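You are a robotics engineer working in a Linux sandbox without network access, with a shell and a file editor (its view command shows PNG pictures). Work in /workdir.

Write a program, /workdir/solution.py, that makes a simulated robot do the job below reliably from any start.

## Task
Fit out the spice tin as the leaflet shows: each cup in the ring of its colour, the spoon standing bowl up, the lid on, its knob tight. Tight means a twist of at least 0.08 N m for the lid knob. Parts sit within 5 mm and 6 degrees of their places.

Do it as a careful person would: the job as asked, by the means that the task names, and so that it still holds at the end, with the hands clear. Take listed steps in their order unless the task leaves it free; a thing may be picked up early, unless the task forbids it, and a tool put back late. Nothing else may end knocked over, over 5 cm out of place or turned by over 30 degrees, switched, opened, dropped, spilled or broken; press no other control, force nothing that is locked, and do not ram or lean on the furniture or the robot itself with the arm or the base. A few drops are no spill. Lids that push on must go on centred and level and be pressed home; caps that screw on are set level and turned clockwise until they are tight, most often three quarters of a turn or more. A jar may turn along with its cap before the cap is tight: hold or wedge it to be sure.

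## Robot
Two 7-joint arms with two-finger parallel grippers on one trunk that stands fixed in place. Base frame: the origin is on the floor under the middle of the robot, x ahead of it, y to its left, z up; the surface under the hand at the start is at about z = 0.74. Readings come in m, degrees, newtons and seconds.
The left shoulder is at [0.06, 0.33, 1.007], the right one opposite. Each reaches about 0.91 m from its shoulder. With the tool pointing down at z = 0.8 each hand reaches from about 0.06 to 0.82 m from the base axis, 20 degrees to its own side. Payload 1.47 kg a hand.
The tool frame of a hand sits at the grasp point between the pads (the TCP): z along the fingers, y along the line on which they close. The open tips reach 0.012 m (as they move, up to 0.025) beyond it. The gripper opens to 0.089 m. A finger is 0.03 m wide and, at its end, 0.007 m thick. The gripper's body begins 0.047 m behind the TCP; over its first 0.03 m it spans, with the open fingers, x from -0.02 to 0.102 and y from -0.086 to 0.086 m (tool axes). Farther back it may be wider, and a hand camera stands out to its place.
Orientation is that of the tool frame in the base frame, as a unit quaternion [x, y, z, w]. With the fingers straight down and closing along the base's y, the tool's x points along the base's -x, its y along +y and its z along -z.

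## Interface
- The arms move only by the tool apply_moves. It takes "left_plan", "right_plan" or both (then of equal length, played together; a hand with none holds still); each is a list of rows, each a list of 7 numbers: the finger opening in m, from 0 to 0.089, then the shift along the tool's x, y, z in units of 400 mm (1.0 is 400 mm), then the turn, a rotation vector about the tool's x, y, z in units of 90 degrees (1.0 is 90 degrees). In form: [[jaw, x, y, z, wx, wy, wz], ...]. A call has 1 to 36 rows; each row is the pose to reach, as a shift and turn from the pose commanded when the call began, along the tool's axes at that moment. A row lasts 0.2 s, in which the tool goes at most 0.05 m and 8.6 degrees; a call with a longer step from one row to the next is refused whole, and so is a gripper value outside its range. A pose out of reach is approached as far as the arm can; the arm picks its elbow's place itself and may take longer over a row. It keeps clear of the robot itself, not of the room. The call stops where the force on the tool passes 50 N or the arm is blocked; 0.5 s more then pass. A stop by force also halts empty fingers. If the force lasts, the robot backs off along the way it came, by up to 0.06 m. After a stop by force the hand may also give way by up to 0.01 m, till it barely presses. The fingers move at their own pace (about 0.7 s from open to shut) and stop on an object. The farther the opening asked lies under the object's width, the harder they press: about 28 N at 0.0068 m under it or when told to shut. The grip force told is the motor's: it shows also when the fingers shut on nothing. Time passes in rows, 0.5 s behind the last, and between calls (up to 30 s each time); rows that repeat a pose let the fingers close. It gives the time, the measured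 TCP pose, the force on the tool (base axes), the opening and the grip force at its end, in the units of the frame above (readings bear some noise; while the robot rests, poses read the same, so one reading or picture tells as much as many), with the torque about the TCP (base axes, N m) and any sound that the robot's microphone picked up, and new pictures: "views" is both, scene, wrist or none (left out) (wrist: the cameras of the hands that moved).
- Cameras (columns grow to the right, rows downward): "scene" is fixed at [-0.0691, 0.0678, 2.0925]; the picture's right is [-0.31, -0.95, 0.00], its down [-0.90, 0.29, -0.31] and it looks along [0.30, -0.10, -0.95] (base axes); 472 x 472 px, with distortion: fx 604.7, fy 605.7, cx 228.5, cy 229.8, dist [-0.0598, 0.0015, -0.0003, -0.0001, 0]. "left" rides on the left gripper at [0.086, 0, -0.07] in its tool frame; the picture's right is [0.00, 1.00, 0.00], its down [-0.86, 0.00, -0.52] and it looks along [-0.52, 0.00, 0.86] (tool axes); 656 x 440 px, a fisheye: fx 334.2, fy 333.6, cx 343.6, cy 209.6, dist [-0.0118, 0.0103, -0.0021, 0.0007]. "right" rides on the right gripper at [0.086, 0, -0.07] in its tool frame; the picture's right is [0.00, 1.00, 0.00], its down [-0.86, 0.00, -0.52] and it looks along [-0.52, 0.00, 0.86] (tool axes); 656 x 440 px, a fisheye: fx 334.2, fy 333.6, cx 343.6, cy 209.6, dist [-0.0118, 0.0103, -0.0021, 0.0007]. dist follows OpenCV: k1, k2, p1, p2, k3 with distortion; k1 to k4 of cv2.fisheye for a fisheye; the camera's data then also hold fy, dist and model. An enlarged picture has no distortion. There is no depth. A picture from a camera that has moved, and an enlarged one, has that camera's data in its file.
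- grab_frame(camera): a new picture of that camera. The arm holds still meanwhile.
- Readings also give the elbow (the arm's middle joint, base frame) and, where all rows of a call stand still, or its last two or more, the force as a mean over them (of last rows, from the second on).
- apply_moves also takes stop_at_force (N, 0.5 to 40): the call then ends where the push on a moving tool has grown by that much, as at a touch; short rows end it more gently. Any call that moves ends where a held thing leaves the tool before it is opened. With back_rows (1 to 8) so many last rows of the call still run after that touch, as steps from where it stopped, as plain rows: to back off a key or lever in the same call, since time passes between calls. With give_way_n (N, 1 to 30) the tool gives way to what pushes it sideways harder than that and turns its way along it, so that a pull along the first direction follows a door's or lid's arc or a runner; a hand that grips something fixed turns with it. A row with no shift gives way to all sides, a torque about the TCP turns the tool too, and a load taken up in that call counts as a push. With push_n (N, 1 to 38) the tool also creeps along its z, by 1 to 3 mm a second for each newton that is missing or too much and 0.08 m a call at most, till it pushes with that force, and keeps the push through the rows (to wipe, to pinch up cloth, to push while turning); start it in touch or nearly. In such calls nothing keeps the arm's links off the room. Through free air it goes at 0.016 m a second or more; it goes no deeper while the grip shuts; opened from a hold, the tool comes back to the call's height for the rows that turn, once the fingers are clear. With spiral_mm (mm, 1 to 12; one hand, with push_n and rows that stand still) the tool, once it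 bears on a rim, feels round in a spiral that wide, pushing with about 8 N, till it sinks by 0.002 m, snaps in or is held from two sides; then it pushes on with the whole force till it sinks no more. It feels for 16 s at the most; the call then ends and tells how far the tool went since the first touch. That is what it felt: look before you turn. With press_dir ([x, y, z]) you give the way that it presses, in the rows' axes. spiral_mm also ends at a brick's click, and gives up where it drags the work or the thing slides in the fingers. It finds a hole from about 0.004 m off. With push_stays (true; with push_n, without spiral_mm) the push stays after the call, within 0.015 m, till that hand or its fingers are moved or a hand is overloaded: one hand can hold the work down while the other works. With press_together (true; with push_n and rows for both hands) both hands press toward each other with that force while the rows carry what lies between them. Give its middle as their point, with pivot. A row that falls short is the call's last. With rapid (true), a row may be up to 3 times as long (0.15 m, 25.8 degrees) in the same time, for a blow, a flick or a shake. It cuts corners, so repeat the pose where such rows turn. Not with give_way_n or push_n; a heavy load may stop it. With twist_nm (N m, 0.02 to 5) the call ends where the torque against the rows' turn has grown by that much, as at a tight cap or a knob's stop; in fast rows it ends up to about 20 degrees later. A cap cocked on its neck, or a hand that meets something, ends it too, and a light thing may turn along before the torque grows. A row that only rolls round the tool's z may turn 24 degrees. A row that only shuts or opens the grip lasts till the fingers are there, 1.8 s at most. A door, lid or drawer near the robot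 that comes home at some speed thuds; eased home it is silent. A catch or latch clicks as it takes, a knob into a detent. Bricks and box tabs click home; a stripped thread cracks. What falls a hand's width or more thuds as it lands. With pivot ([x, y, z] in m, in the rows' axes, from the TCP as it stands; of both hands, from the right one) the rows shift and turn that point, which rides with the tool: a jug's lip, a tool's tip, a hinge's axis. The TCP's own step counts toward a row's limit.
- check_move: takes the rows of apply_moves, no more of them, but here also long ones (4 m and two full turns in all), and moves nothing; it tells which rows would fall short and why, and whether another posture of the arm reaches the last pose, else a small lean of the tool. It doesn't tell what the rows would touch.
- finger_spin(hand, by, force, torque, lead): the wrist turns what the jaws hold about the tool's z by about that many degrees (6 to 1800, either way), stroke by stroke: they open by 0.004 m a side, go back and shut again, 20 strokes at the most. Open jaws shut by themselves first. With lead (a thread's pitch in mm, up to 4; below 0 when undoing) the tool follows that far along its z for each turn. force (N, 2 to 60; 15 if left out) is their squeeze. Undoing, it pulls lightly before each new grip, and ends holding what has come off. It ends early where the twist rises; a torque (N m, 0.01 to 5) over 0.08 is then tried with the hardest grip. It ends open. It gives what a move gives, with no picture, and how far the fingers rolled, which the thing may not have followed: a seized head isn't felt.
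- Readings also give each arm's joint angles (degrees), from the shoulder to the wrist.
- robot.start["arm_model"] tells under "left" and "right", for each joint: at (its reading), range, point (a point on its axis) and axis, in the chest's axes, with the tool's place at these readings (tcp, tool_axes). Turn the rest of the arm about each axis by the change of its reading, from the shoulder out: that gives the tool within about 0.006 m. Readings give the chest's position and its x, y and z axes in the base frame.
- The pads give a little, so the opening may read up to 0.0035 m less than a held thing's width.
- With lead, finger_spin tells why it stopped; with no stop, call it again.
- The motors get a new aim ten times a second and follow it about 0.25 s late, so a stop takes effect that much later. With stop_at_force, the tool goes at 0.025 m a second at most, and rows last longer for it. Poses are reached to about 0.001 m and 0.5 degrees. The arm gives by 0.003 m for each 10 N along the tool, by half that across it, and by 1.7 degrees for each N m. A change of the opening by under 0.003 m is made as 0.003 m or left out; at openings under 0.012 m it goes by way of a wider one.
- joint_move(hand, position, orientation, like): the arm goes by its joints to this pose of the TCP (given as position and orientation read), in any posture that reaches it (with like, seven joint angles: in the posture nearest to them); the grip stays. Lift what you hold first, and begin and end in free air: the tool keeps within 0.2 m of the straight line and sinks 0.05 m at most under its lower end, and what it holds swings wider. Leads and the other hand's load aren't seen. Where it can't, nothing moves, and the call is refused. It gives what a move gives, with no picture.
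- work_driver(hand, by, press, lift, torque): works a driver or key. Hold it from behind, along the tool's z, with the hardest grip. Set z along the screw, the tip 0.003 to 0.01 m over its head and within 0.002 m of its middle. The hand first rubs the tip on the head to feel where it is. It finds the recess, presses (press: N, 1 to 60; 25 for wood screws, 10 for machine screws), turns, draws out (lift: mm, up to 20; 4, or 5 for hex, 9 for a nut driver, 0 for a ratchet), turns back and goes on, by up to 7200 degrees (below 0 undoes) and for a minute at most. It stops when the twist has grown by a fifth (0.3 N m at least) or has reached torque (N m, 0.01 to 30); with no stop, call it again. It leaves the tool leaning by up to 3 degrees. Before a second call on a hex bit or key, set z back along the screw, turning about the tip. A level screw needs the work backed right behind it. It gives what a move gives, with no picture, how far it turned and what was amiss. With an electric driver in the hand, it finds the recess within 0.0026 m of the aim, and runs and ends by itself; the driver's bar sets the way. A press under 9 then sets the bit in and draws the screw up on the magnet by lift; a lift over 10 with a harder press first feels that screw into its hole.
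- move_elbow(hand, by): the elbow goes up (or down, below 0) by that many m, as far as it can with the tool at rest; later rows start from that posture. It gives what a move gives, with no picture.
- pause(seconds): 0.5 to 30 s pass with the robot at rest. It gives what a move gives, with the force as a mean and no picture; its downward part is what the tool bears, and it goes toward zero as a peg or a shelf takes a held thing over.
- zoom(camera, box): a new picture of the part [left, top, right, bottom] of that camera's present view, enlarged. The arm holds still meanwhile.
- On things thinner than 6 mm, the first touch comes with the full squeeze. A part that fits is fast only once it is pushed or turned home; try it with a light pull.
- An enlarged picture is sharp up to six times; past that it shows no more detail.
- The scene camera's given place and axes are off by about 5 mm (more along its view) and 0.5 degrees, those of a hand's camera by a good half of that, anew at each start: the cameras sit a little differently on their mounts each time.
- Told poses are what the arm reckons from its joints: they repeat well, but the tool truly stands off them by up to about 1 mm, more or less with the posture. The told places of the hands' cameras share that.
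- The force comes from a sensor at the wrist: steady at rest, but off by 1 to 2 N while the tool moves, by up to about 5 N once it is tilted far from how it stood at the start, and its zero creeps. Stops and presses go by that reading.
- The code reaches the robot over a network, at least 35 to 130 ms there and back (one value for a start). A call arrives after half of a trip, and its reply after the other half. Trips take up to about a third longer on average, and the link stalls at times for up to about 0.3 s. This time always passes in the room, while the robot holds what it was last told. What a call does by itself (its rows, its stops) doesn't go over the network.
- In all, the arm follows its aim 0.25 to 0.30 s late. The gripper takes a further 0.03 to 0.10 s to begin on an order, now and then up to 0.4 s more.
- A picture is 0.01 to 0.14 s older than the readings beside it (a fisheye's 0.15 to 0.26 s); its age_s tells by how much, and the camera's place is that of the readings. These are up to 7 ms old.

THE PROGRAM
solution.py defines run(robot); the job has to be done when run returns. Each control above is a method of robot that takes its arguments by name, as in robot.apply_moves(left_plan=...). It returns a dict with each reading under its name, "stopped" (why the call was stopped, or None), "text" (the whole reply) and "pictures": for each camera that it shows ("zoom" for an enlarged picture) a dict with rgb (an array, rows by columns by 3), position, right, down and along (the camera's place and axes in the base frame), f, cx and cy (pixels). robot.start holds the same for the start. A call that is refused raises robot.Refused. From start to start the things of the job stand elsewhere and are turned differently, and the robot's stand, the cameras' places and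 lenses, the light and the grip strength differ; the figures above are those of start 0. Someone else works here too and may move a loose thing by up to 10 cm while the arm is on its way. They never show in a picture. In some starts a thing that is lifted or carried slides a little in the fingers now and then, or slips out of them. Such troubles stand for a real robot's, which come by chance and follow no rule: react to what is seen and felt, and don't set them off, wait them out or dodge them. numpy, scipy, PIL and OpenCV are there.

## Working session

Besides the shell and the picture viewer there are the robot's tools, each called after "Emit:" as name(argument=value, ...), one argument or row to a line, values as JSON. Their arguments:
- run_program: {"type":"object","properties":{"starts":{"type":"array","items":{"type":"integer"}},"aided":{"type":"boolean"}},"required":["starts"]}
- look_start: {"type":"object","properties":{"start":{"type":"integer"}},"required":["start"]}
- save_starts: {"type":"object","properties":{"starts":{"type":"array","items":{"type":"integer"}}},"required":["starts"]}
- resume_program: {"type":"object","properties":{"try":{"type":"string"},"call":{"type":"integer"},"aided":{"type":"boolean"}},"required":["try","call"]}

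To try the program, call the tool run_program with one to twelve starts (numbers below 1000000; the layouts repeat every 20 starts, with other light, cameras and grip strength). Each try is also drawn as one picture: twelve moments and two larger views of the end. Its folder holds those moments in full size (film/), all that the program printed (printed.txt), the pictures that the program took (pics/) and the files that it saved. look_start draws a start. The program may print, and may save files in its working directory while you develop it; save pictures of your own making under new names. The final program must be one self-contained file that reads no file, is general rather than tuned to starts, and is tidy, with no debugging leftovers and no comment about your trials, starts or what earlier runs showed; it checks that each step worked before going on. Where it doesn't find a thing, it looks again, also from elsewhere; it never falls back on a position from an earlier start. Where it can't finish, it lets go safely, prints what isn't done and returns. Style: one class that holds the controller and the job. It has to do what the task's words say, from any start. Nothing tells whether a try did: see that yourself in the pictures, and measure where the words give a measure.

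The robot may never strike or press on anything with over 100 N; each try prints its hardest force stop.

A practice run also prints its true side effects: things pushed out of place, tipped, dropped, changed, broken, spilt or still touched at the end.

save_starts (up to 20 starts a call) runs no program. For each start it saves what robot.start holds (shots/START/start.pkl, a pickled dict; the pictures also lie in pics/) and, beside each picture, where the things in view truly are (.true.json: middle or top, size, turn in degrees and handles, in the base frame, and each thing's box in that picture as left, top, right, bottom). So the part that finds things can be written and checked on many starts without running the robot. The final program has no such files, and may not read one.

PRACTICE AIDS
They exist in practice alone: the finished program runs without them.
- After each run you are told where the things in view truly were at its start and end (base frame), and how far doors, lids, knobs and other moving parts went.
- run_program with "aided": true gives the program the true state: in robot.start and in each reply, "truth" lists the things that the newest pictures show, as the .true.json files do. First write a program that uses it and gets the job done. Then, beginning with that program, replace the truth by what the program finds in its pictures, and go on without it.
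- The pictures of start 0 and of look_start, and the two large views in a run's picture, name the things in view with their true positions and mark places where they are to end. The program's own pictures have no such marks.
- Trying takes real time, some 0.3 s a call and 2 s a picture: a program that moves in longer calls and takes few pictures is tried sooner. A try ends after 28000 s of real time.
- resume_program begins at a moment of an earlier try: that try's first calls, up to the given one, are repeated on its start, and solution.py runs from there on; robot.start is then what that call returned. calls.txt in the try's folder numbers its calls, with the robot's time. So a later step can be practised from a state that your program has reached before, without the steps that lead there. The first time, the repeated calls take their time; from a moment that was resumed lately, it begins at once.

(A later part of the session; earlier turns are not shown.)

Emit:
run_program(
  starts=[224,236,237,238,239,240,241,242,243,244,245,246],
  aided=true,
)

```text
start 224: the program ran to its end; ended at 525 s after 324 calls; force stops 0; side effects: none; picture: runs/024_start224/film.png
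truly, at the start (base frame, m): cup frame middle [0.456, 0.23, 0.757], turned -90.0 degrees; turmeric cup middle [0.257, -0.191, 0.771], turned -124.0 degrees; chilli cup middle [0.294, 0.078, 0.771], turned -90.0 degrees; cardamom cup middle [0.256, -0.293, 0.771], turned -146.0 degrees; salt cup middle [0.242, 0.327, 0.769], turned -56.0 degrees; peppercorn cup middle [0.294, -0.01, 0.771], turned -90.0 degrees; masala cup middle [0.273, 0.163, 0.771], turned 57.0 degrees; clove cup middle [0.294, -0.098, 0.771], turned -90.0 degrees; spice spoon middle [0.361, -0.135, 0.777], turned -90.0 degrees; spice tin lid middle [0.456, -0.255, 0.763], turned -90.0 degrees; lid knob middle [0.361, 0.118, 0.763], turned -90.0 degrees; spice tin middle [0.456, -0.01, 0.78], turned -90.0 degrees; spice board middle [0.406, -0.01, 0.751], turned -90.0 degrees; spice tin leaflet middle [0.755, -0.029, 0.873], turned -87.0 degrees; yellow napkin middle [0.576, 0.515, 0.756], its own corners [[0.616, 0.55, 0.741], [0.66, 0.447, 0.75], [0.582, 0.386, 0.741], [0.443, 0.623, 0.741]], 34% lying open
truly, at the end (base frame, m): cup frame middle [0.456, -0.009, 0.76], turned -90.0 degrees; turmeric cup middle [0.457, -0.009, 0.774], turned 162.0 degrees; chilli cup middle [0.509, -0.038, 0.774], turned -59.0 degrees; cardamom cup middle [0.509, 0.022, 0.774], turned -146.0 degrees; salt cup middle [0.456, 0.051, 0.774], turned -174.0 degrees; peppercorn cup middle [0.404, 0.021, 0.774], turned -90.0 degrees; masala cup middle [0.405, -0.039, 0.774], turned 103.0 degrees; clove cup middle [0.456, -0.069, 0.774], turned -104.0 degrees; spice spoon middle [0.418, -0.075, 0.78], turned -90.0 degrees; spice tin lid middle [0.458, -0.009, 0.813], turned -87.0 degrees; lid knob middle [0.458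, -0.009, 0.829], turned 102.0 degrees; yellow napkin middle [0.576, 0.515, 0.756], its own corners [[0.616, 0.55, 0.741], [0.66, 0.447, 0.75], [0.582, 0.386, 0.741], [0.443, 0.623, 0.741]], 34% lying open
162 set down white [0.33  0.225 0.749]
524 The spice tin is fitted out.

start 236: the program ran to its end; ended at 590 s after 351 calls; force stops 0; side effects: none; picture: runs/024_start236/film.png
truly, at the start (base frame, m): cup frame middle [0.444, 0.197, 0.757], turned 6.0 degrees; turmeric cup middle [0.294, -0.338, 0.771], turned -4.0 degrees; chilli cup middle [0.294, 0.078, 0.771], turned -90.0 degrees; cardamom cup middle [0.317, -0.224, 0.771], turned 178.0 degrees; salt cup middle [0.239, 0.241, 0.768], turned -127.0 degrees; peppercorn cup middle [0.261, -0.021, 0.771], turned -123.0 degrees; masala cup middle [0.294, 0.166, 0.771], turned -90.0 degrees; clove cup middle [0.253, -0.115, 0.771], turned 117.0 degrees; spice spoon middle [0.361, -0.135, 0.777], turned -90.0 degrees; spice tin lid middle [0.456, -0.255, 0.763], turned -90.0 degrees; lid knob middle [0.26, 0.339, 0.763], turned 153.0 degrees; spice tin middle [0.456, -0.01, 0.78], turned -90.0 degrees; yellow napkin middle [0.576, 0.515, 0.756], its own corners [[0.617, 0.55, 0.741], [0.66, 0.447, 0.75], [0.583, 0.386, 0.741], [0.444, 0.622, 0.741]], 34% lying open; spice board middle [0.406, -0.01, 0.751], turned -90.0 degrees; spice tin leaflet middle [0.714, -0.12, 0.873], turned -99.0 degrees
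truly, at the end (base frame, m): cup frame middle [0.456, -0.008, 0.76], turned -90.0 degrees; turmeric cup middle [0.456, -0.009, 0.774], turned -4.0 degrees; chilli cup middle [0.508, -0.039, 0.774], turned -91.0 degrees; cardamom cup middle [0.508, 0.021, 0.774], turned 178.0 degrees; salt cup middle [0.456, 0.052, 0.774], turned -23.0 degrees; peppercorn cup middle [0.403, 0.022, 0.774], turned -93.0 degrees; masala cup middle [0.404, -0.039, 0.774], turned -120.0 degrees; clove cup middle [0.456, -0.068, 0.774], turned 117.0 degrees; spice spoon middle [0.417, -0.074, 0.78], turned -90.0 degrees; spice tin lid middle [0.458, -0.011, 0.813], turned -88.0 degrees; lid knob middle [0.458, -0.011, 0.829], turned 0.0 degrees; yellow napkin middle [0.576, 0.515, 0.756], its own corners [[0.617, 0.55, 0.741], [0.66, 0.447, 0.75], [0.583, 0.386, 0.741], [0.444, 0.622, 0.741]], 34% lying open
283 Step 'spoon': holder is not found.
406 Step 'knob': knob is not where it should be.
590 The spice tin is fitted out.

start 237: the program ran to its end; ended at 461 s after 288 calls; force stops 0; side effects: none; picture: runs/024_start237/film.png
truly, at the start (base frame, m): cup frame middle [0.556, 0.18, 0.757], turned -90.0 degrees; turmeric cup middle [0.394, -0.236, 0.771], turned -90.0 degrees; chilli cup middle [0.394, 0.028, 0.771], turned -90.0 degrees; cardamom cup middle [0.409, -0.358, 0.771], turned 127.0 degrees; salt cup middle [0.423, 0.208, 0.771], turned -5.0 degrees; peppercorn cup middle [0.394, -0.06, 0.771], turned -90.0 degrees; masala cup middle [0.394, 0.116, 0.771], turned -90.0 degrees; clove cup middle [0.353, -0.14, 0.771], turned 180.0 degrees; spice spoon middle [0.461, -0.185, 0.777], turned -90.0 degrees; spice tin lid middle [0.556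, -0.305, 0.763], turned -90.0 degrees; lid knob middle [0.461, 0.068, 0.763], turned -90.0 degrees; spice tin middle [0.556, -0.06, 0.78], turned -90.0 degrees; spice board middle [0.506, -0.06, 0.751], turned -90.0 degrees
truly, at the end (base frame, m): cup frame middle [0.558, -0.061, 0.76], turned -90.0 degrees; turmeric cup middle [0.558, -0.062, 0.774], turned -91.0 degrees; chilli cup middle [0.61, -0.092, 0.774], turned -60.0 degrees; cardamom cup middle [0.611, -0.031, 0.774], turned 127.0 degrees; salt cup middle [0.558, -0.001, 0.774], turned -5.0 degrees; peppercorn cup middle [0.507, -0.032, 0.774], turned -91.0 degrees; masala cup middle [0.506, -0.091, 0.774], turned -106.0 degrees; clove cup middle [0.557, -0.121, 0.774], turned 180.0 degrees; spice spoon middle [0.519, -0.127, 0.78], turned -90.0 degrees; spice tin lid middle [0.558, -0.059, 0.813], turned -88.0 degrees; lid knob middle [0.558, -0.059, 0.829], turned 107.0 degrees
461 The spice tin is fitted out.

start 238: the program ran to its end; ended at 482 s after 290 calls; force stops 0; side effects: none; picture: runs/024_start238/film.png
truly, at the start (base frame, m): cup frame middle [0.506, 0.13, 0.757], turned -90.0 degrees; turmeric cup middle [0.333, -0.245, 0.771], turned -156.0 degrees; chilli cup middle [0.344, -0.022, 0.771], turned -90.0 degrees; cardamom cup middle [0.31, -0.426, 0.771], turned 75.0 degrees; salt cup middle [0.375, 0.189, 0.771], turned 49.0 degrees; peppercorn cup middle [0.344, -0.11, 0.771], turned -90.0 degrees; masala cup middle [0.344, 0.066, 0.771], turned -90.0 degrees; clove cup middle [0.341, -0.354, 0.771], turned -167.0 degrees; spice spoon middle [0.411, -0.235, 0.777], turned -90.0 degrees; spice tin lid middle [0.506, -0.355, 0.763], turned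 -90.0 degrees; lid knob middle [0.411, 0.018, 0.763], turned -90.0 degrees; spice tin middle [0.506, -0.11, 0.78], turned -90.0 degrees; spice board middle [0.456, -0.11, 0.751], turned -90.0 degrees; yellow napkin middle [0.626, 0.415, 0.756], its own corners [[0.666, 0.45, 0.741], [0.71, 0.347, 0.75], [0.632, 0.286, 0.741], [0.493, 0.523, 0.741]], 34% lying open; spice tin leaflet middle [0.812, -0.062, 0.873], turned -106.0 degrees
truly, at the end (base frame, m): cup frame middle [0.509, -0.108, 0.76], turned -90.0 degrees; turmeric cup middle [0.508, -0.109, 0.774], turned -158.0 degrees; chilli cup middle [0.56, -0.138, 0.774], turned -75.0 degrees; salt cup middle [0.51, -0.048, 0.774], turned 46.0 degrees; peppercorn cup middle [0.458, -0.077, 0.774], turned -90.0 degrees; masala cup middle [0.457, -0.137, 0.774], turned -105.0 degrees; clove cup middle [0.508, -0.167, 0.774], turned -168.0 degrees; spice spoon middle [0.47, -0.174, 0.78], turned -90.0 degrees; spice tin lid middle [0.507, -0.108, 0.813], turned -89.0 degrees; lid knob middle [0.507, -0.108, 0.829], turned -63.0 degrees; yellow napkin middle [0.626, 0.415, 0.756], its own corners [[0.666, 0.45, 0.741], [0.71, 0.347, 0.75], [0.632, 0.286, 0.741], [0.493, 0.523, 0.741]], 34% lying open
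482 The spice tin is fitted out.

start 239: the program ran to its end; ended at 514 s after 312 calls; force stops 0; side effects: none; picture: runs/024_start239/film.png
truly, at the start (base frame, m): cup frame middle [0.563, 0.057, 0.757], turned -176.0 degrees; turmeric cup middle [0.398, -0.381, 0.771], turned 140.0 degrees; chilli cup middle [0.394, -0.072, 0.771], turned -90.0 degrees; cardamom cup middle [0.368, -0.508, 0.771], turned 146.0 degrees; salt cup middle [0.394, 0.176, 0.771], turned 165.0 degrees; peppercorn cup middle [0.379, -0.185, 0.771], turned 174.0 degrees; masala cup middle [0.353, 0.095, 0.771], turned 102.0 degrees; clove cup middle [0.398, -0.262, 0.771], turned 29.0 degrees; spice spoon middle [0.461, -0.285, 0.777], turned -90.0 degrees; spice tin lid middle [0.556, -0.405, 0.763], turned -90.0 degrees; lid knob middle [0.43, 0.084, 0.763], turned -106.0 degrees; spice tin middle [0.556, -0.16, 0.78], turned -90.0 degrees; spice board middle [0.506, -0.16, 0.751], turned -90.0 degrees; yellow napkin middle [0.676, 0.365, 0.756], its own corners [[0.716, 0.4, 0.741], [0.76, 0.297, 0.75], [0.682, 0.236, 0.741], [0.543, 0.473, 0.741]], 34% lying open
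truly, at the end (base frame, m): cup frame middle [0.559, -0.159, 0.76], turned -91.0 degrees; turmeric cup middle [0.558, -0.16, 0.774], turned 139.0 degrees; chilli cup middle [0.611, -0.19, 0.774], turned -115.0 degrees; cardamom cup middle [0.611, -0.13, 0.774], turned 145.0 degrees; salt cup middle [0.559, -0.099, 0.774], turned 165.0 degrees; peppercorn cup middle [0.507, -0.129, 0.774], turned 174.0 degrees; masala cup middle [0.506, -0.19, 0.774], turned 102.0 degrees; clove cup middle [0.558, -0.218, 0.774], turned -1.0 degrees; spice spoon middle [0.52, -0.225, 0.78], turned -90.0 degrees; spice tin lid middle [0.558, -0.16, 0.813], turned -133.0 degrees; lid knob middle [0.558, -0.16, 0.829], turned 79.0 degrees
165 Step 'red': red is not where it should be.
514 The spice tin is fitted out.

start 240: the program ran to its end; ended at 622 s after 333 calls; force stops 1, the hardest at 50 N; side effects: none; picture: runs/024_start240/film.png
truly, at the start (base frame, m): cup frame middle [0.456, 0.18, 0.757], turned -90.0 degrees; turmeric cup middle [0.253, -0.25, 0.771], turned 150.0 degrees; chilli cup middle [0.301, 0.078, 0.771], turned -93.0 degrees; cardamom cup middle [0.285, -0.39, 0.771], turned 126.0 degrees; salt cup middle [0.261, 0.246, 0.771], turned 64.0 degrees; peppercorn cup middle [0.277, -0.045, 0.771], turned -178.0 degrees; masala cup middle [0.282, 0.16, 0.771], turned 97.0 degrees; clove cup middle [0.276, -0.154, 0.771], turned 75.0 degrees; spice spoon middle [0.361, -0.185, 0.777], turned -90.0 degrees; spice tin lid middle [0.449, -0.317, 0.763], turned -176.0 degrees; lid knob middle [0.361, 0.068, 0.763], turned -90.0 degrees; spice tin middle [0.456, -0.06, 0.78], turned -90.0 degrees; spice board middle [0.406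, -0.06, 0.751], turned -90.0 degrees; spice tin leaflet middle [0.73, -0.104, 0.873], turned -99.0 degrees; yellow napkin middle [0.576, 0.465, 0.756], its own corners [[0.616, 0.5, 0.741], [0.66, 0.397, 0.75], [0.582, 0.336, 0.741], [0.443, 0.573, 0.741]], 34% lying open
truly, at the end (base frame, m): cardamom cup middle [0.285, -0.39, 0.771], turned 126.0 degrees; spice tin lid middle [0.449, -0.317, 0.763], turned -176.0 degrees; lid knob middle [0.361, 0.068, 0.763], turned -90.0 degrees; yellow napkin middle [0.576, 0.465, 0.756], its own corners [[0.616, 0.5, 0.741], [0.66, 0.397, 0.75], [0.582, 0.336, 0.741], [0.443, 0.573, 0.741]], 34% lying open
234 Step 'black': the right arm was stopped: stopped in row 8 (right hand): the held thing left the tool
288 Step 'black': black is not where it should be.
324 Step 'black': black is not found.
394 Step 'black': black is not where it should be.
455 Step 'black': the left arm was stopped: stopped in row 3 (left hand): the force on the tool passed i
513 Step 'black': black is not where it should be.
553 Step 'black': black is not found.
618 Step 'black': black is not where it should be.
622 Not done: black, green, spoon, lid, knob

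start 241: the program ran to its end; ended at 453 s after 288 calls; force stops 0; side effects: none; picture: runs/024_start241/film.png
truly, at the start (base frame, m): cup frame middle [0.556, 0.08, 0.757], turned -90.0 degrees; turmeric cup middle [0.341, -0.323, 0.769], turned 20.0 degrees; chilli cup middle [0.357, -0.069, 0.771], turned -161.0 degrees; cardamom cup middle [0.364, -0.414, 0.771], turned -7.0 degrees; salt cup middle [0.357, 0.168, 0.771], turned -87.0 degrees; peppercorn cup middle [0.394, -0.16, 0.771], turned -90.0 degrees; masala cup middle [0.387, 0.01, 0.771], turned -166.0 degrees; clove cup middle [0.394, -0.248, 0.771], turned -90.0 degrees; spice spoon middle [0.461, -0.285, 0.777], turned -90.0 degrees; spice tin lid middle [0.556, -0.405, 0.763], turned -90.0 degrees; lid knob middle [0.461, -0.032, 0.763], turned -90.0 degrees; spice tin middle [0.556, -0.16, 0.78], turned -90.0 degrees; spice board middle [0.506, -0.16, 0.751], turned -90.0 degrees; yellow napkin middle [0.676, 0.365, 0.756], its own corners [[0.716, 0.4, 0.741], [0.76, 0.297, 0.75], [0.682, 0.236, 0.741], [0.543, 0.473, 0.741]], 34% lying open
truly, at the end (base frame, m): cup frame middle [0.557, -0.159, 0.76], turned -90.0 degrees; chilli cup middle [0.609, -0.19, 0.774], turned -162.0 degrees; cardamom cup middle [0.61, -0.129, 0.774], turned -7.0 degrees; salt cup middle [0.557, -0.099, 0.774], turned -87.0 degrees; masala cup middle [0.505, -0.189, 0.774], turned -166.0 degrees; clove cup middle [0.558, -0.219, 0.774], turned -105.0 degrees; spice spoon middle [0.518, -0.224, 0.78], turned -90.0 degrees; spice tin lid middle [0.558, -0.16, 0.813], turned -88.0 degrees; lid knob middle [0.558, -0.16, 0.829], turned 96.0 degrees
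453 The spice tin is fitted out.

start 242: the program ran to its end; ended at 467 s after 289 calls; force stops 0; side effects: none; picture: runs/024_start242/film.png
truly, at the start (base frame, m): cup frame middle [0.556, 0.08, 0.757], turned -90.0 degrees; turmeric cup middle [0.377, -0.354, 0.771], turned -4.0 degrees; chilli cup middle [0.394, -0.072, 0.771], turned -90.0 degrees; cardamom cup middle [0.36, -0.471, 0.771], turned 165.0 degrees; salt cup middle [0.424, 0.057, 0.771], turned 48.0 degrees; peppercorn cup middle [0.37, -0.162, 0.771], turned -113.0 degrees; masala cup middle [0.34, 0.014, 0.768], turned -89.0 degrees; clove cup middle [0.394, -0.248, 0.771], turned -90.0 degrees; spice spoon middle [0.461, -0.285, 0.777], turned -90.0 degrees; spice tin lid middle [0.556, -0.405, 0.763], turned -90.0 degrees; lid knob middle [0.461, -0.032, 0.763], turned -90.0 degrees; spice tin middle [0.556, -0.16, 0.78], turned -90.0 degrees; spice board middle [0.506, -0.16, 0.751], turned -90.0 degrees
truly, at the end (base frame, m): cup frame middle [0.56, -0.16, 0.76], turned -91.0 degrees; turmeric cup middle [0.559, -0.16, 0.774], turned -4.0 degrees; chilli cup middle [0.612, -0.191, 0.774], turned -105.0 degrees; cardamom cup middle [0.613, -0.13, 0.774], turned 164.0 degrees; salt cup middle [0.56, -0.1, 0.774], turned 47.0 degrees; peppercorn cup middle [0.508, -0.13, 0.774], turned -111.0 degrees; masala cup middle [0.507, -0.19, 0.774], turned -90.0 degrees; clove cup middle [0.558, -0.22, 0.774], turned -106.0 degrees; spice spoon middle [0.52, -0.226, 0.78], turned -90.0 degrees; spice tin lid middle [0.558, -0.16, 0.813], turned -133.0 degrees; lid knob middle [0.558, -0.16, 0.829], turned 95.0 degrees
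467 The spice tin is fitted out.

start 243: the program ran to its end; ended at 534 s after 314 calls; force stops 0; side effects: none; picture: runs/024_start243/film.png
truly, at the start (base frame, m): cup frame middle [0.465, 0.164, 0.757], turned -112.0 degrees; turmeric cup middle [0.276, -0.286, 0.771], turned 1.0 degrees; chilli cup middle [0.259, -0.02, 0.771], turned 36.0 degrees; cardamom cup middle [0.294, -0.374, 0.771], turned -90.0 degrees; salt cup middle [0.253, 0.176, 0.771], turned -59.0 degrees; peppercorn cup middle [0.253, -0.108, 0.771], turned 89.0 degrees; masala cup middle [0.242, 0.084, 0.769], turned 73.0 degrees; clove cup middle [0.294, -0.198, 0.771], turned -90.0 degrees; spice spoon middle [0.361, -0.235, 0.777], turned -90.0 degrees; spice tin lid middle [0.456, -0.355, 0.763], turned -90.0 degrees; lid knob middle [0.361, 0.018, 0.763], turned -90.0 degrees; spice tin middle [0.456, -0.11, 0.78], turned -90.0 degrees; spice board middle [0.406, -0.11, 0.751], turned -90.0 degrees; yellow napkin middle [0.576, 0.415, 0.756], its own corners [[0.616, 0.45, 0.741], [0.66, 0.347, 0.75], [0.582, 0.286, 0.741], [0.443, 0.523, 0.741]], 34% lying open; spice tin leaflet middle [0.754, -0.146, 0.873], turned -70.0 degrees
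truly, at the end (base frame, m): cup frame middle [0.458, -0.107, 0.76], turned -90.0 degrees; turmeric cup middle [0.457, -0.107, 0.774], turned 1.0 degrees; chilli cup middle [0.509, -0.136, 0.774], turned 51.0 degrees; cardamom cup middle [0.51, -0.076, 0.774], turned -82.0 degrees; salt cup middle [0.457, -0.046, 0.774], turned -55.0 degrees; peppercorn cup middle [0.406, -0.077, 0.774], turned 90.0 degrees; masala cup middle [0.406, -0.137, 0.774], turned 72.0 degrees; clove cup middle [0.457, -0.166, 0.774], turned -105.0 degrees; spice spoon middle [0.42, -0.173, 0.78], turned -90.0 degrees; spice tin lid middle [0.458, -0.109, 0.813], turned -88.0 degrees; lid knob middle [0.458, -0.109, 0.829], turned 112.0 degrees; yellow napkin middle [0.576, 0.415, 0.756], its own corners [[0.616, 0.45, 0.741], [0.66, 0.347, 0.75], [0.582, 0.286, 0.741], [0.443, 0.523, 0.741]], 34% lying open
304 Step 'spoon': it doesn't stand upright in its socket.
534 The spice tin is fitted out.

start 244: the program ran to its end; ended at 637 s after 395 calls; force stops 0; side effects: none; picture: runs/024_start244/film.png
truly, at the start (base frame, m): cup frame middle [0.456, 0.23, 0.757], turned -90.0 degrees; turmeric cup middle [0.257, -0.191, 0.771], turned -124.0 degrees; chilli cup middle [0.294, 0.078, 0.771], turned -90.0 degrees; cardamom cup middle [0.256, -0.293, 0.771], turned -146.0 degrees; salt cup middle [0.242, 0.327, 0.769], turned -56.0 degrees; peppercorn cup middle [0.294, -0.01, 0.771], turned -90.0 degrees; masala cup middle [0.273, 0.163, 0.771], turned 57.0 degrees; clove cup middle [0.294, -0.098, 0.771], turned -90.0 degrees; spice spoon middle [0.361, -0.135, 0.777], turned -90.0 degrees; spice tin lid middle [0.456, -0.255, 0.763], turned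 -90.0 degrees; lid knob middle [0.361, 0.118, 0.763], turned -90.0 degrees; spice tin middle [0.456, -0.01, 0.78], turned -90.0 degrees; spice board middle [0.406, -0.01, 0.751], turned -90.0 degrees; spice tin leaflet middle [0.755, -0.03, 0.873], turned -87.0 degrees; yellow napkin middle [0.576, 0.515, 0.756], its own corners [[0.617, 0.55, 0.741], [0.66, 0.447, 0.75], [0.583, 0.386, 0.741], [0.444, 0.622, 0.741]], 34% lying open
truly, at the end (base frame, m): cup frame middle [0.455, -0.009, 0.76], turned -91.0 degrees; turmeric cup middle [0.455, -0.01, 0.774], turned -153.0 degrees; chilli cup middle [0.507, -0.041, 0.774], turned -75.0 degrees; cardamom cup middle [0.508, 0.02, 0.774], turned -147.0 degrees; salt cup middle [0.456, 0.05, 0.774], turned -170.0 degrees; peppercorn cup middle [0.403, 0.021, 0.774], turned -90.0 degrees; masala cup middle [0.403, -0.04, 0.774], turned 103.0 degrees; clove cup middle [0.454, -0.069, 0.774], turned -105.0 degrees; spice spoon middle [0.416, -0.075, 0.78], turned -90.0 degrees; spice tin lid middle [0.458, -0.009, 0.813], turned -87.0 degrees; lid knob middle [0.458, -0.009, 0.829], turned 101.0 degrees; yellow napkin middle [0.576, 0.515, 0.756], its own corners [[0.617, 0.55, 0.741], [0.66, 0.447, 0.75], [0.583, 0.386, 0.741], [0.444, 0.622, 0.741]], 34% lying open
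161 Step 'white': the left arm fell short.
212 Step 'white': white is not where it should be.
282 set down white [0.33  0.225 0.749]
637 The spice tin is fitted out.

start 245: the program ran to its end; ended at 450 s after 286 calls; force stops 0; side effects: none; picture: runs/024_start245/film.png
truly, at the start (base frame, m): cup frame middle [0.456, 0.08, 0.757], turned -90.0 degrees; turmeric cup middle [0.277, -0.41, 0.771], turned 151.0 degrees; chilli cup middle [0.241, -0.042, 0.769], turned 22.0 degrees; cardamom cup middle [0.313, -0.508, 0.771], turned -103.0 degrees; salt cup middle [0.303, 0.189, 0.771], turned -28.0 degrees; peppercorn cup middle [0.294, -0.16, 0.771], turned -90.0 degrees; masala cup middle [0.292, 0.072, 0.771], turned 71.0 degrees; clove cup middle [0.272, -0.321, 0.771], turned -63.0 degrees; spice spoon middle [0.361, -0.285, 0.777], turned -90.0 degrees; spice tin lid middle [0.456, -0.405, 0.763], turned -90.0 degrees; lid knob middle [0.317, -0.021, 0.763], turned 0.0 degrees; spice tin middle [0.456, -0.16, 0.78], turned -90.0 degrees; spice board middle [0.406, -0.16, 0.751], turned -90.0 degrees; yellow napkin middle [0.576, 0.365, 0.756], its own corners [[0.616, 0.4, 0.741], [0.66, 0.297, 0.75], [0.582, 0.236, 0.741], [0.443, 0.473, 0.741]], 34% lying open; spice tin leaflet middle [0.693, -0.181, 0.873], turned -85.0 degrees
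truly, at the end (base frame, m): cup frame middle [0.457, -0.159, 0.76], turned -90.0 degrees; turmeric cup middle [0.457, -0.159, 0.774], turned 152.0 degrees; chilli cup middle [0.508, -0.188, 0.774], turned 79.0 degrees; cardamom cup middle [0.51, -0.128, 0.774], turned -103.0 degrees; salt cup middle [0.457, -0.099, 0.774], turned -29.0 degrees; peppercorn cup middle [0.405, -0.13, 0.774], turned -90.0 degrees; masala cup middle [0.405, -0.189, 0.774], turned 75.0 degrees; clove cup middle [0.457, -0.218, 0.774], turned -64.0 degrees; spice spoon middle [0.42, -0.225, 0.78], turned -90.0 degrees; spice tin lid middle [0.458, -0.159, 0.813], turned -88.0 degrees; lid knob middle [0.458, -0.159, 0.829], turned -170.0 degrees; yellow napkin middle [0.576, 0.365, 0.756], its own corners [[0.616, 0.4, 0.741], [0.66, 0.297, 0.75], [0.582, 0.236, 0.741], [0.443, 0.473, 0.741]], 34% lying open
450 The spice tin is fitted out.

start 246: the program ran to its end; ended at 549 s after 324 calls; force stops 0; side effects: none; picture: runs/024_start246/film.png
truly, at the start (base frame, m): cup frame middle [0.456, 0.23, 0.757], turned -90.0 degrees; turmeric cup middle [0.294, -0.186, 0.771], turned -90.0 degrees; chilli cup middle [0.294, 0.078, 0.771], turned -90.0 degrees; cardamom cup middle [0.314, -0.298, 0.771], turned 88.0 degrees; salt cup middle [0.306, 0.241, 0.771], turned 77.0 degrees; peppercorn cup middle [0.282, -0.019, 0.771], turned -123.0 degrees; masala cup middle [0.294, 0.166, 0.771], turned -90.0 degrees; clove cup middle [0.294, -0.098, 0.771], turned -90.0 degrees; spice spoon middle [0.361, -0.135, 0.777], turned -90.0 degrees; spice tin lid middle [0.456, -0.255, 0.763], turned -90.0 degrees; lid knob middle [0.286, 0.311, 0.763], turned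 -18.0 degrees; spice tin middle [0.456, -0.01, 0.78], turned -90.0 degrees; spice board middle [0.406, -0.01, 0.751], turned -90.0 degrees; spice tin leaflet middle [0.719, -0.056, 0.873], turned -89.0 degrees; yellow napkin middle [0.576, 0.515, 0.756], its own corners [[0.617, 0.55, 0.741], [0.66, 0.447, 0.75], [0.583, 0.386, 0.741], [0.444, 0.622, 0.741]], 34% lying open
truly, at the end (base frame, m): cup frame middle [0.456, -0.009, 0.76], turned -90.0 degrees; turmeric cup middle [0.456, -0.01, 0.774], turned -90.0 degrees; chilli cup middle [0.507, -0.04, 0.774], turned -91.0 degrees; cardamom cup middle [0.508, 0.021, 0.774], turned 88.0 degrees; salt cup middle [0.457, 0.05, 0.774], turned 76.0 degrees; peppercorn cup middle [0.404, 0.022, 0.774], turned -109.0 degrees; masala cup middle [0.404, -0.039, 0.774], turned -106.0 degrees; clove cup middle [0.456, -0.069, 0.774], turned -106.0 degrees; spice spoon middle [0.417, -0.076, 0.78], turned -90.0 degrees; spice tin lid middle [0.457, -0.011, 0.813], turned -89.0 degrees; lid knob middle [0.457, -0.011, 0.829], turned 153.0 degrees; yellow napkin middle [0.576, 0.515, 0.756], its own corners [[0.617, 0.55, 0.741], [0.66, 0.447, 0.75], [0.583, 0.386, 0.741], [0.444, 0.622, 0.741]], 34% lying open
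106 Step 'yellow': the right arm was stopped: stopped in row 4 (right hand): the held thing left the too
549 The spice tin is fitted out.
```

View /workdir/runs/024_start240/film.png

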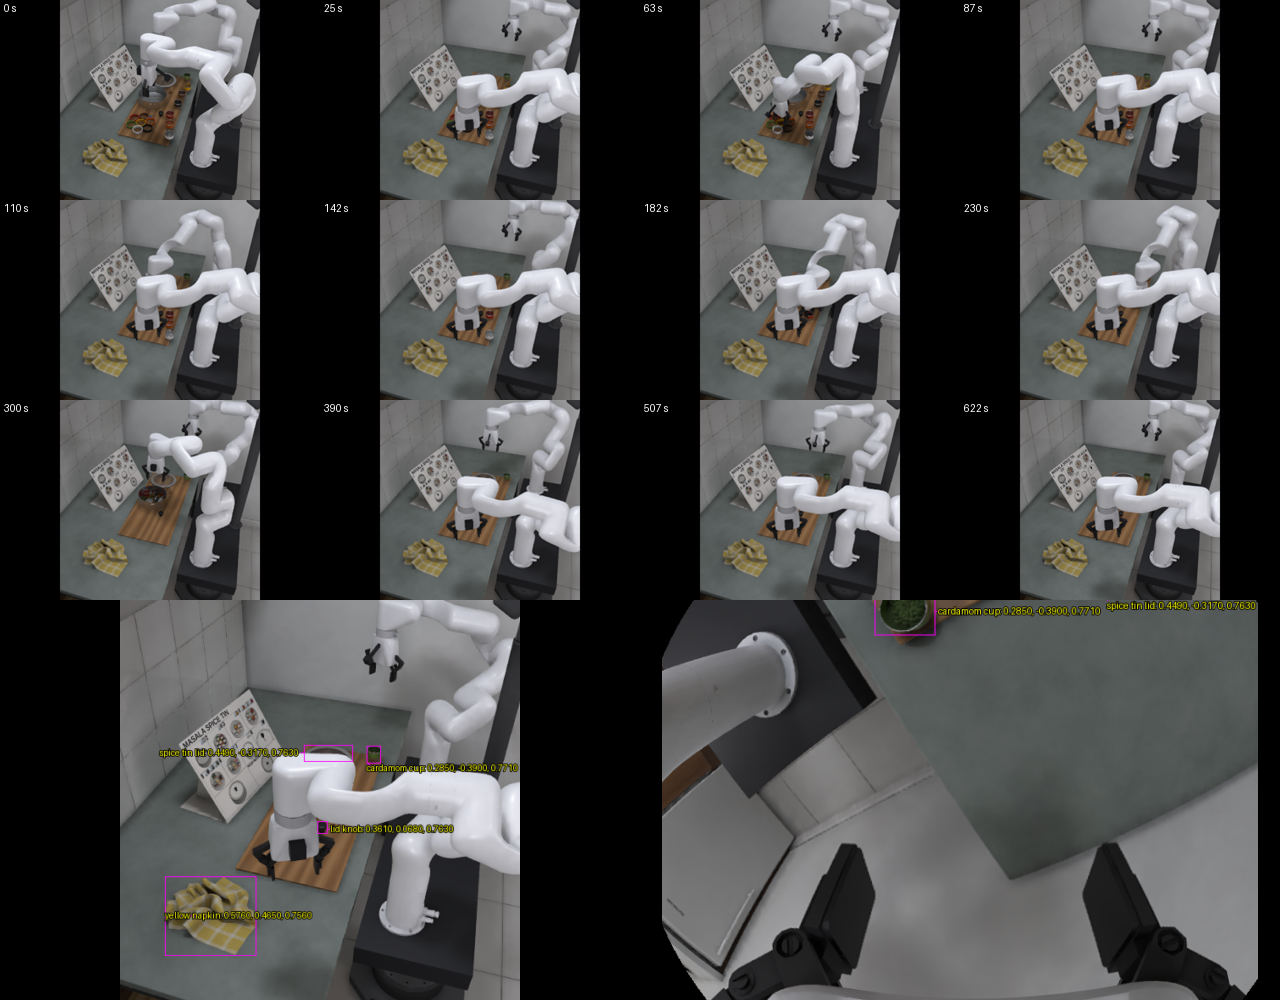

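```bash
cd /workdir && awk '$1>=205' runs/024_start240/dbg.txt | cut -c1-900 | sed -e 's/ s -1.00\/-1.00//g' -e 's/tilt 0.0//g' | head -70; cat tl.py
```

```text
205    fit brown [ 0.2761 -0.1537  0.749 ]  s 0.60/0.62
212    hand [-0.6 -0.   1.2] brown [ 0.4575 -0.1191  0.8275] tilt 0.3 s 0.72/0.43
212    fit frame [ 0.4569 -0.0582  0.752 ]  s 0.62/0.51
217    lower brown -0.0009 [0.2, 0.0, -0.1]
221    fit brown [ 0.4572 -0.1164  0.752 ]  s 0.65/0.51
221    way right 0.0 -45 False
224    fit black [ 0.2772 -0.0448  0.749 ]  s 0.71/0.61
226    fit black [ 0.2771 -0.0445  0.749 ]  s 0.59/0.62
228    fit black [ 0.2771 -0.045   0.749 ]  s 0.60/0.64
234 Step 'black': the right arm was stopped: stopped in row 8 (right hand): the held thing left the tool; the commanded pose is now the measured one.
268    fit frame [ 0.4572 -0.0573  0.752 ]  s 0.53/2.23
268    survey tin [ 0.4564 -0.0599  0.749 ]  s 0.56/3.10; frame [ 0.4572 -0.0573  0.752 ] ; yellow [ 0.4572 -0.0573  0.752 ]  s 0.50/0.58; orange [ 0.4051 -0.0869  0.752 ]  s 0.75/0.55; brown [ 0.4568 -0.1173  0.752 ]  s 0.65/0.51; red [ 0.509  -0.0876  0.752 ]  s 0.71/0.52; white [0.4576 0.0027 0.752 ]  s 0.70/0.56; holder [ 0.361  -0.1841  0.749 ]  s 0.50/2.68; lid [ 0.4491 -0.316   0.748 ] tilt 0.2 s 0.89/4.45; green [ 0.2847 -0.3902  0.7483] tilt 0.8 s 0.79/2.67; black [ 0.5229 -0.0339  0.7336] tilt 22.2 s 0.51/1.35; knob [0.3616 0.0669 0.749 ]  s 0.60/1.78; spoon [ 0.361  -0.1841  0.749 ] 
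268    way right 33.1 -30 True
288    fit black [ 0.5066 -0.0272  0.749 ]  s 0.15/0.51
288 Step 'black': black is not where it should be.
324    fit frame [ 0.4571 -0.0575  0.752 ]  s 0.45/3.14
324    survey tin [ 0.4575 -0.0599  0.749 ]  s 0.58/5.17; frame [ 0.4571 -0.0575  0.752 ] ; yellow [ 0.4571 -0.0575  0.752 ]  s 0.50/0.58; orange [ 0.4049 -0.0871  0.752 ]  s 0.75/0.55; brown [ 0.4566 -0.1175  0.752 ]  s 0.65/0.51; red [ 0.5088 -0.088   0.752 ]  s 0.71/0.52; white [0.4576 0.0025 0.752 ]  s 0.70/0.56; holder [ 0.3608 -0.184   0.749 ]  s 0.45/5.26; lid [ 0.4495 -0.3162  0.7479] tilt 0.1 s 0.89/4.09; green [ 0.2844 -0.3911  0.7472] tilt 1.2 s 0.73/2.45; knob [0.362 0.067 0.749]  s 0.59/3.22; spoon [ 0.3608 -0.184   0.749 ] 
324 Step 'black': black is not found.
374    fit frame [ 0.4573 -0.0573  0.752 ]  s 0.49/2.89
374    survey tin [ 0.4567 -0.06    0.749 ]  s 0.66/3.84; frame [ 0.4573 -0.0573  0.752 ] ; yellow [ 0.4573 -0.0573  0.752 ]  s 0.50/0.58; orange [ 0.4051 -0.087   0.752 ]  s 0.75/0.55; brown [ 0.4569 -0.1173  0.752 ]  s 0.65/0.51; red [ 0.509  -0.0877  0.752 ]  s 0.71/0.52; white [0.4577 0.0027 0.752 ]  s 0.70/0.56; holder [ 0.3615 -0.1838  0.749 ]  s 0.45/2.78; lid [ 0.4497 -0.3162  0.7483] tilt 0.4 s 0.86/4.83; green [ 0.285  -0.3901  0.7488] tilt 1.5 s 0.75/2.67; black [ 0.5207 -0.0307  0.7295] tilt 13.1 s 0.43/2.01; knob [0.3619 0.0668 0.749 ]  s 0.55/2.69; spoon [ 0.3615 -0.1838  0.749 ] 
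374    way right 38.9 -165 False
394    fit black [ 0.5099 -0.0265  0.7416] tilt 6.2 s 0.35/0.27
394 Step 'black': black is not where it should be.
432    fit frame [ 0.457  -0.0577  0.752 ]  s 0.50/3.19
432    survey tin [ 0.4569 -0.0607  0.749 ]  s 0.58/4.37; frame [ 0.457  -0.0577  0.752 ] ; yellow [ 0.457  -0.0577  0.752 ]  s 0.50/0.58; orange [ 0.4048 -0.0871  0.752 ]  s 0.75/0.55; brown [ 0.4564 -0.1177  0.752 ]  s 0.65/0.51; red [ 0.5087 -0.0882  0.752 ]  s 0.71/0.52; white [0.4576 0.0023 0.752 ]  s 0.70/0.56; holder [ 0.3605 -0.1841  0.749 ]  s 0.43/3.74; lid [ 0.4492 -0.3161  0.7485] tilt 0.3 s 0.89/4.78; green [ 0.2848 -0.3898  0.7495] tilt 1.4 s 0.76/3.04; black [ 0.504  -0.0312  0.7139] tilt 8.4 s 0.53/2.06; knob [0.362  0.0668 0.749 ]  s 0.63/2.86; spoon [ 0.3605 -0.1841  0.749 ] 
447    way left 63.6 30 False
452    fit black [ 0.5048 -0.0339  0.7164] tilt 7.6 s 0.61/0.49
455 Step 'black': the left arm was stopped: stopped in row 3 (left hand): the force on the tool passed its limit at 50 N (the readings are from after the stop); the commanded pose is now the measured one.
492    fit frame [ 0.4571 -0.0576  0.752 ]  s 0.54/2.29
492    survey tin [ 0.4567 -0.0602  0.749 ]  s 0.62/3.10; frame [ 0.4571 -0.0576  0.752 ] ; yellow [ 0.4571 -0.0576  0.752 ]  s 0.50/0.58; orange [ 0.4049 -0.0872  0.752 ]  s 0.75/0.55; brown [ 0.4566 -0.1176  0.752 ]  s 0.65/0.51; red [ 0.5088 -0.088   0.752 ]  s 0.71/0.52; white [0.4575 0.0024 0.752 ]  s 0.70/0.56; holder [ 0.3609 -0.1844  0.749 ]  s 0.47/2.68; lid [ 0.4494 -0.3163  0.7481] tilt 0.2 s 0.89/4.45; green [ 0.2844 -0.3898  0.7485] tilt 1.1 s 0.79/2.67; black [ 0.5237 -0.0262  0.7307] tilt 20.7 s 0.52/1.24; knob [0.3612 0.0669 0.749 ]  s 0.58/1.78; spoon [ 0.3609 -0.1844  0.749 ] 
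492    way right 34.4 -165 False
511    fit black [ 0.5212 -0.0239  0.73  ] tilt 12.9 s 0.53/0.45
513    fit black [ 0.5209 -0.0248  0.7318] tilt 13.4 s 0.22/0.40
513 Step 'black': black is not where it should be.
553    fit frame [ 0.459  -0.0582  0.752 ]  s 0.44/2.99
553    survey tin [ 0.4578 -0.0594  0.749 ]  s 0.59/5.16; frame [ 0.459  -0.0582  0.752 ] ; yellow [ 0.459  -0.0582  0.752 ]  s 0.50/0.58; orange [ 0.4057 -0.0858  0.752 ]  s 0.75/0.55; brown [ 0.4563 -0.1181  0.752 ]  s 0.65/0.51; red [ 0.5096 -0.0905  0.752 ]  s 0.71/0.52; white [0.4617 0.0018 0.752 ]  s 0.70/0.56; holder [ 0.3611 -0.1837  0.749 ]  s 0.43/5.28; lid [ 0.4496 -0.3161  0.7484] tilt 0.3 s 0.92/4.10; green [ 0.2852 -0.39    0.7485] tilt 1.0 s 0.77/2.43; knob [0.3617 0.0668 0.749 ]  s 0.57/3.22; spoon [ 0.3611 -0.1837  0.749 ] 
553 Step 'black': black is not found.
600    fit frame [ 0.4589 -0.058   0.752 ]  s 0.47/2.88
600    survey tin [ 0.4568 -0.0592  0.749 ]  s 0.62/3.84; frame [ 0.4589 -0.058   0.752 ] ; yellow [ 0.4589 -0.058   0.752 ]  s 0.50/0.58; orange [ 0.4057 -0.0858  0.752 ]  s 0.75/0.55; brown [ 0.4563 -0.118   0.752 ]  s 0.65/0.51; red [ 0.5095 -0.0902  0.752 ]  s 0.71/0.52; white [0.4615 0.0019 0.752 ]  s 0.70/0.56; holder [ 0.3609 -0.1842  0.749 ]  s 0.39/2.78; lid [ 0.4495 -0.3165  0.7476] tilt 0.1 s 0.89/4.85; green [ 0.2847 -0.3904  0.7478] tilt 1.1 s 0.73/2.68; black [ 0.5257 -0.0373  0.7317] tilt 19.3 s 0.42/1.87; knob [0.3618 0.0671 0.749 ]  s 0.55/2.69; spoon [ 0.3609 -0.1842  0.749 ] 
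600    way right 37.6 -30 True
618    fit black [ 0.515  -0.0396  0.7373] tilt 16.6 s 0.34/0.31
618 Step 'black': black is not where it should be.
622 Not done: black, green, spoon, lid, knob
"""timeline: tl.py run t0 t1 [names]"""
from dev import *
from scipy.spatial.transform import Rotation
exec(open('src/a_head.py').read())
run,t0,t1=sys.argv[1],float(sys.argv[2]),float(sys.argv[3]); names=sys.argv[4:]
log=load_log('runs/'+run); last={}; clock=0
for i,(n,k,o) in enumerate(log):
    if not isinstance(o,dict):
        if t0<=clock<=t1: print(i,n,o[:150])
        continue
    clock=o.get('clock',clock)
    show=t0<=clock<=t1
    if show and n=='apply_moves':
        h='left' if 'left_plan' in k else 'right'
        y,l=yaw_and_lean(Rotation.from_quat(o[h+'_orientation']).as_matrix())
        print(i,f'{clock:.1f}',h[0],len(k[h+'_plan']),{a:b for a,b in k.items() if 'plan' not in a} or '',o[h+'_position'],f'yaw {wrap(y):.0f} lean',np.degrees(l[:2]).round(),'F',o[h+'_ft_force'],'gap',o[h+'_finger_gap'],'g',o[h+'_gripper_force'],(o['stopped'] or '')[:70],o.get('sound',''))
    elif show: print(i,n,k.get('camera',''),o['text'][:90] if n=='check_move' else '')
    for t in o.get('truth',[]):
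        key=(tuple(t['centre']),t.get('tilt'),t.get('yaw')) if 'centre' in t else None
        if key and t['name'] in last and last[t['name']]!=key and show and (not names or any(x in t['name'] for x in names)):
            if np.linalg.norm(np.subtract(key[0],last[t['name']][0]))>0.0012 or abs((key[1] or 0)-(last[t['name']][1] or 0))>1: print('        ->',t['name'],*key)
        last[t['name']]=key
```

```bash
cd /workdir && python3 tl.py 024_start240 226 270 pepper | cut -c1-220 | head -40; ls runs/024_start240/pics | sed -n 1,400p | grep png | tr '\n' ' ' | cut -c1-3000; cat mont.py; cat dev.py
```

```text
143 228.2 r 8 {'stop_at_force': 4} [0.2728, -0.0401, 0.8017] yaw -45 lean [-0. -0.] F [0.1, 0.0, -0.2] gap 0.0696 g 0.2  
144 grab_frame right 
145 230.1 r 3  [0.2729, -0.0401, 0.8019] yaw -45 lean [-0. -0.] F [0.0, -0.3, 0.3] gap 0.0484 g 19.8  
146 231.5 r 4  [0.2731, -0.0401, 0.8271] yaw -45 lean [-0. -0.] F [0.0, 0.0, -1.0] gap 0.0484 g 20.0  
        -> peppercorn cup (0.278, -0.045, 0.796) 0 -178.0
147 232.6 r 2  [0.2734, -0.0406, 0.8821] yaw -45 lean [-0. -0.] F [0.2, 0.1, -0.4] gap 0.0484 g 19.6  
        -> peppercorn cup (0.278, -0.045, 0.851) 0 -178.0
148 234.4 r 9  [0.3999, -0.0251, 0.8812] yaw -30 lean [-0. -0.] F [-0.1, 0.0, -0.4] gap 0.0396 g 0.1 stopped in row 8 (right hand): the held thing left the tool; the comma 
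        -> peppercorn cup (0.405, -0.028, 0.785) 82 118.0
149 238.1 r 15  [0.2993, -0.5206, 1.0392] yaw -118 lean [ 0. -0.] F [0.2, -0.1, -0.1] gap 0.0888 g 0.0  
150 240.9 l 11  [0.5002, 0.3697, 0.9993] yaw 90 lean [-0.  0.] F [0.0, 0.3, 0.2] gap 0.0888 g 0.1  
151 grab_frame left 
152 243.9 l 11  [0.4997, 0.1102, 0.9994] yaw 90 lean [ 0. -0.] F [-0.1, 0.2, 0.2] gap 0.0888 g 0.0  
153 grab_frame left 
154 246.5 l 9  [0.3699, 0.01, 1.0005] yaw 90 lean [0. 0.] F [0.0, 0.2, 0.0] gap 0.0888 g 0.0  
155 grab_frame left 
156 249.2 l 10  [0.3697, 0.1997, 0.9996] yaw 90 lean [-0. -0.] F [-0.1, 0.2, 0.2] gap 0.0888 g 0.0  
157 grab_frame left 
158 251.8 l 9  [0.3706, 0.3705, 0.9999] yaw 90 lean [-0. -0.] F [-0.1, 0.4, 0.2] gap 0.0888 g 0.1  
159 grab_frame left 
160 253.9 l 7  [0.2997, 0.5203, 1.0404] yaw 118 lean [0. 0.] F [-0.1, 0.1, 0.1] gap 0.0888 g 0.0  
161 256.8 r 11  [0.5006, -0.3701, 0.9998] yaw -90 lean [-0.  0.] F [-0.1, 0.0, -0.2] gap 0.0888 g 0.0  
162 grab_frame right 
163 259.7 r 11  [0.5003, -0.1102, 1.0006] yaw -90 lean [0. 0.] F [-0.1, -0.2, -0.1] gap 0.0888 g 0.0  
164 grab_frame right 
165 262.3 r 9  [0.3703, -0.0103, 0.9993] yaw -90 lean [-0. -0.] F [0.1, -0.1, -0.2] gap 0.0888 g 0.1  
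166 grab_frame right 
167 265.1 r 10  [0.3697, -0.1999, 1.0] yaw -90 lean [-0. -0.] F [-0.2, 0.3, -0.2] gap 0.0888 g 0.0  
168 grab_frame right 
169 267.6 r 9  [0.3706, -0.3706, 1.0006] yaw -90 lean [-0.  0.] F [0.0, 0.0, -0.1] gap 0.0888 g 0.1  
170 grab_frame right 
171 check_move  every row is in reach
000_left.png 000_right.png 000_scene.png 005_left.png 008_left.png 010_left.png 013_left.png 015_left.png 019_right.png 022_right.png 024_right.png 027_right.png 029_right.png 034_left.png 037_left.png 039_left.png 045_left.png 053_left.png 058_right.png 061_right.png 063_right.png 069_right.png 077_right.png 081_right.png 083_right.png 085_right.png 091_right.png 099_right.png 104_left.png 106_left.png 108_left.png 114_left.png 122_left.png 127_right.png 129_right.png 131_right.png 137_right.png 144_right.png 147_right.png 149_right.png 152_right.png 157_right.png 164_right.png 167_right.png 169_right.png 171_right.png 179_left.png 182_left.png 184_left.png 186_left.png 188_left.png 192_right.png 194_right.png 196_right.png 198_right.png 200_right.png 204_right.png 208_left.png 211_left.png 213_left.png 215_left.png 217_left.png 220_right.png 223_right.png 225_right.png 227_right.png 229_right.png 233_left.png 235_left.png 237_left.png 239_left.png 241_left.png 245_right.png 247_right.png 249_right.png 251_right.png 253_right.png 257_right.png 262_left.png 264_left.png 266_left.png 269_left.png 271_left.png 275_right.png 277_right.png 279_right.png 281_right.png 283_right.png 288_left.png 295_left.png 297_left.png 299_left.png 302_left.png 304_left.png 307_right.png 309_right.png 311_right.png 313_right.png 315_right.png 319_right.png 321_right.png 327_left.png 329_left.png 331_left.png 333_left.png 336_left.png 340_right.png 342_right.png 344_right.png 346_right.png 348_right.png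 352_left.png 354_left.png 356_left.png 358_left.png 360_left.png 363_right.png 365_right.png 367_right.png 369_right.png 372_right.png 375_right.png 
import sys,cv2,numpy as np
def mont(out,files,cols=3,size=520):
    ims=[]
    for f in files:
        im=cv2.imread(f) if isinstance(f,str) else f
        k=size/max(im.shape[:2]); im=cv2.resize(im,None,fx=k,fy=k,interpolation=cv2.INTER_AREA if k<1 else cv2.INTER_CUBIC)
        if isinstance(f,str): cv2.putText(im,f.split('/')[-1][:-4],(4,16),0,0.5,(0,255,255),1)
        ims.append(im)
    H=max(i.shape[0] for i in ims); W=max(i.shape[1] for i in ims)
    ims=[cv2.copyMakeBorder(i,0,H-i.shape[0],0,W-i.shape[1],0) for i in ims]
    cols=min(cols,len(ims))
    while len(ims)%cols: ims.append(np.zeros_like(ims[0]))
    cv2.imwrite(out,np.vstack([np.hstack(ims[i:i+cols]) for i in range(0,len(ims),cols)]))
if __name__=='__main__': mont(sys.argv[1],sys.argv[4:],int(sys.argv[2]),int(sys.argv[3]))
import sys,pickle,json,glob,time,numpy as np,cv2
np.set_printoptions(precision=2,suppress=True,linewidth=220)
def build(parts=None,out='/workdir/solution.py'):
    src=''.join(open(f).read() for f in sorted(glob.glob('/workdir/src/*.py')))
    if out: open(out,'w').write(src)
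    return src
def save(f,im): cv2.imwrite(f,np.clip(im,0,255).astype('u1')[:,:,::-1])
def truth(s):
    T={}
    for c in ['scene','left','right']:
        for t in json.load(open(f'/workdir/shots/{s}/pics/000_{c}.true.json'))['things']: T[t['name']]=t
    return T
class Fake:
    class Refused(Exception): pass
    def __init__(s,start): s.start=start
def start(s): return pickle.load(open(f'/workdir/shots/{s}/start.pkl','rb'))

def load_log(folder):
    out=[]
    with open(folder+'/log.pkl','rb') as f:
        while True:
            try: n,k,o=pickle.load(f)
            except EOFError: break
            if isinstance(o,dict) and o.get('pictures'):
                for p in o['pictures'].values(): p['rgb']=cv2.imdecode(p['rgb'],1)
            out.append((n,k,o))
    return out

def views_of(folder,Job,calibrate=True,which=None):
    """job with calibrated mounts, and all views of a log (with .truth, .index)"""
    log=load_log(folder); j=Job(Fake(log[0][2])); views=[]
    for i,(n,k,o) in enumerate(log):
        if not isinstance(o,dict): continue
        if n!='check_move': j.state.update(o)
        for c,p in (o.get('pictures') or {}).items():
            h=k.get('camera',c)
            if h=='scene' or (which and not which(i)): continue
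            v=j.make_view(h,p); v.truth={t['name']:t for t in o.get('truth',[])}; v.index=i; views.append(v)
    if calibrate:
        for h in('left','right'):
            vs=[v for v in views if v.hand==h and v.gap>0.088 and v.fisheye][:6]
            if vs: j.calibrate(vs)
        for v in views: j.place_camera(v)
    return j,views
def sheet(ims,cols,f,scale=1.0):
    ims=[cv2.resize(np.clip(i,0,255).astype('u1'),None,fx=scale,fy=scale,interpolation=cv2.INTER_AREA if scale<1 else cv2.INTER_CUBIC) for i in ims]
    H=max(i.shape[0] for i in ims); W=max(i.shape[1] for i in ims); rows=-(-len(ims)//cols)
    out=np.zeros((rows*H,cols*W,3),'u1')
    for k,i in enumerate(ims):
        if i.ndim==2: i=np.dstack([i]*3)
        out[k//cols*H:k//cols*H+i.shape[0],k%cols*W:k%cols*W+i.shape[1]]=i
    save(f,out)

def view_of_pkl(j,f,hand):
    from scipy.spatial.transform import Rotation
    o=pickle.load(open(f,'rb')); p=list(o['pictures'].values())[0]
    if hand+'_position' in o: j.state.update(o)
    else:
        A=np.c_[p['right'],p['down'],p['along']]; R=A@np.array([[0.0, -0.856, -0.517], [1.0, 0.0, 0.0], [0.0, -0.517, 0.856]]).T
        j.state[hand+'_orientation']=Rotation.from_matrix(R).as_quat(); j.state[hand+'_position']=np.array(p['position'])-R@[.086,0,-.0693]; j.state[hand+'_finger_gap']=.0888
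    return j.make_view(hand,p)
def overlay(j,v,things,scale=1.0,box=None,gain=1.0,pad=25):
    im=cv2.resize(np.clip(v.rgb*gain,0,255).astype('u1'),None,fx=scale,fy=scale,interpolation=cv2.INTER_CUBIC); allp=[]
    for t,col in zip(things,[(0,255,0),(255,0,255),(0,255,255),(255,255,0)]*9):
        P,_,_=j.outline(v,t)
        if len(P)==0: continue
        px=(j.project(v,P)+.5)*scale-.5; allp.append(px)
        for u in px: cv2.circle(im,tuple(int(round(a*16)) for a in u),14,col,-1,cv2.LINE_AA,4)
    if box and allp:
        a=np.vstack(allp); c=(a.min(0)+a.max(0))/2; h=(a.max(0)-a.min(0)).max()/2+pad
        im=cv2.warpAffine(im,np.array([[box/2/h,0,(h-c[0])*box/2/h],[0,box/2/h,(h-c[1])*box/2/h]]),(box,box),flags=cv2.INTER_AREA if h>box/2 else cv2.INTER_CUBIC)
    elif box: im=cv2.resize(im,(box,box))
    return im
def job0(Job,s=0):
    st=start(s); j=Job(Fake(st))
    for h in('left','right'): j.calibrate([j.make_view(h,st['pictures'][h])])
    return j
def revive(j,v):
    v.rgb=v.rgb.astype(np.float32); v.image=np.sqrt(v.rgb+6.0)*16.0; v.edges=j.edge_field(v.image,v.scale); return v
def tr(v,key):
    return next((t for n,t in v.truth.items() if key in n),None)
def raw(folder):
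    out=[]
    with open(folder+'/log.pkl','rb') as f:
        while True:
            try: out.append(pickle.load(f))
            except EOFError: return out
```

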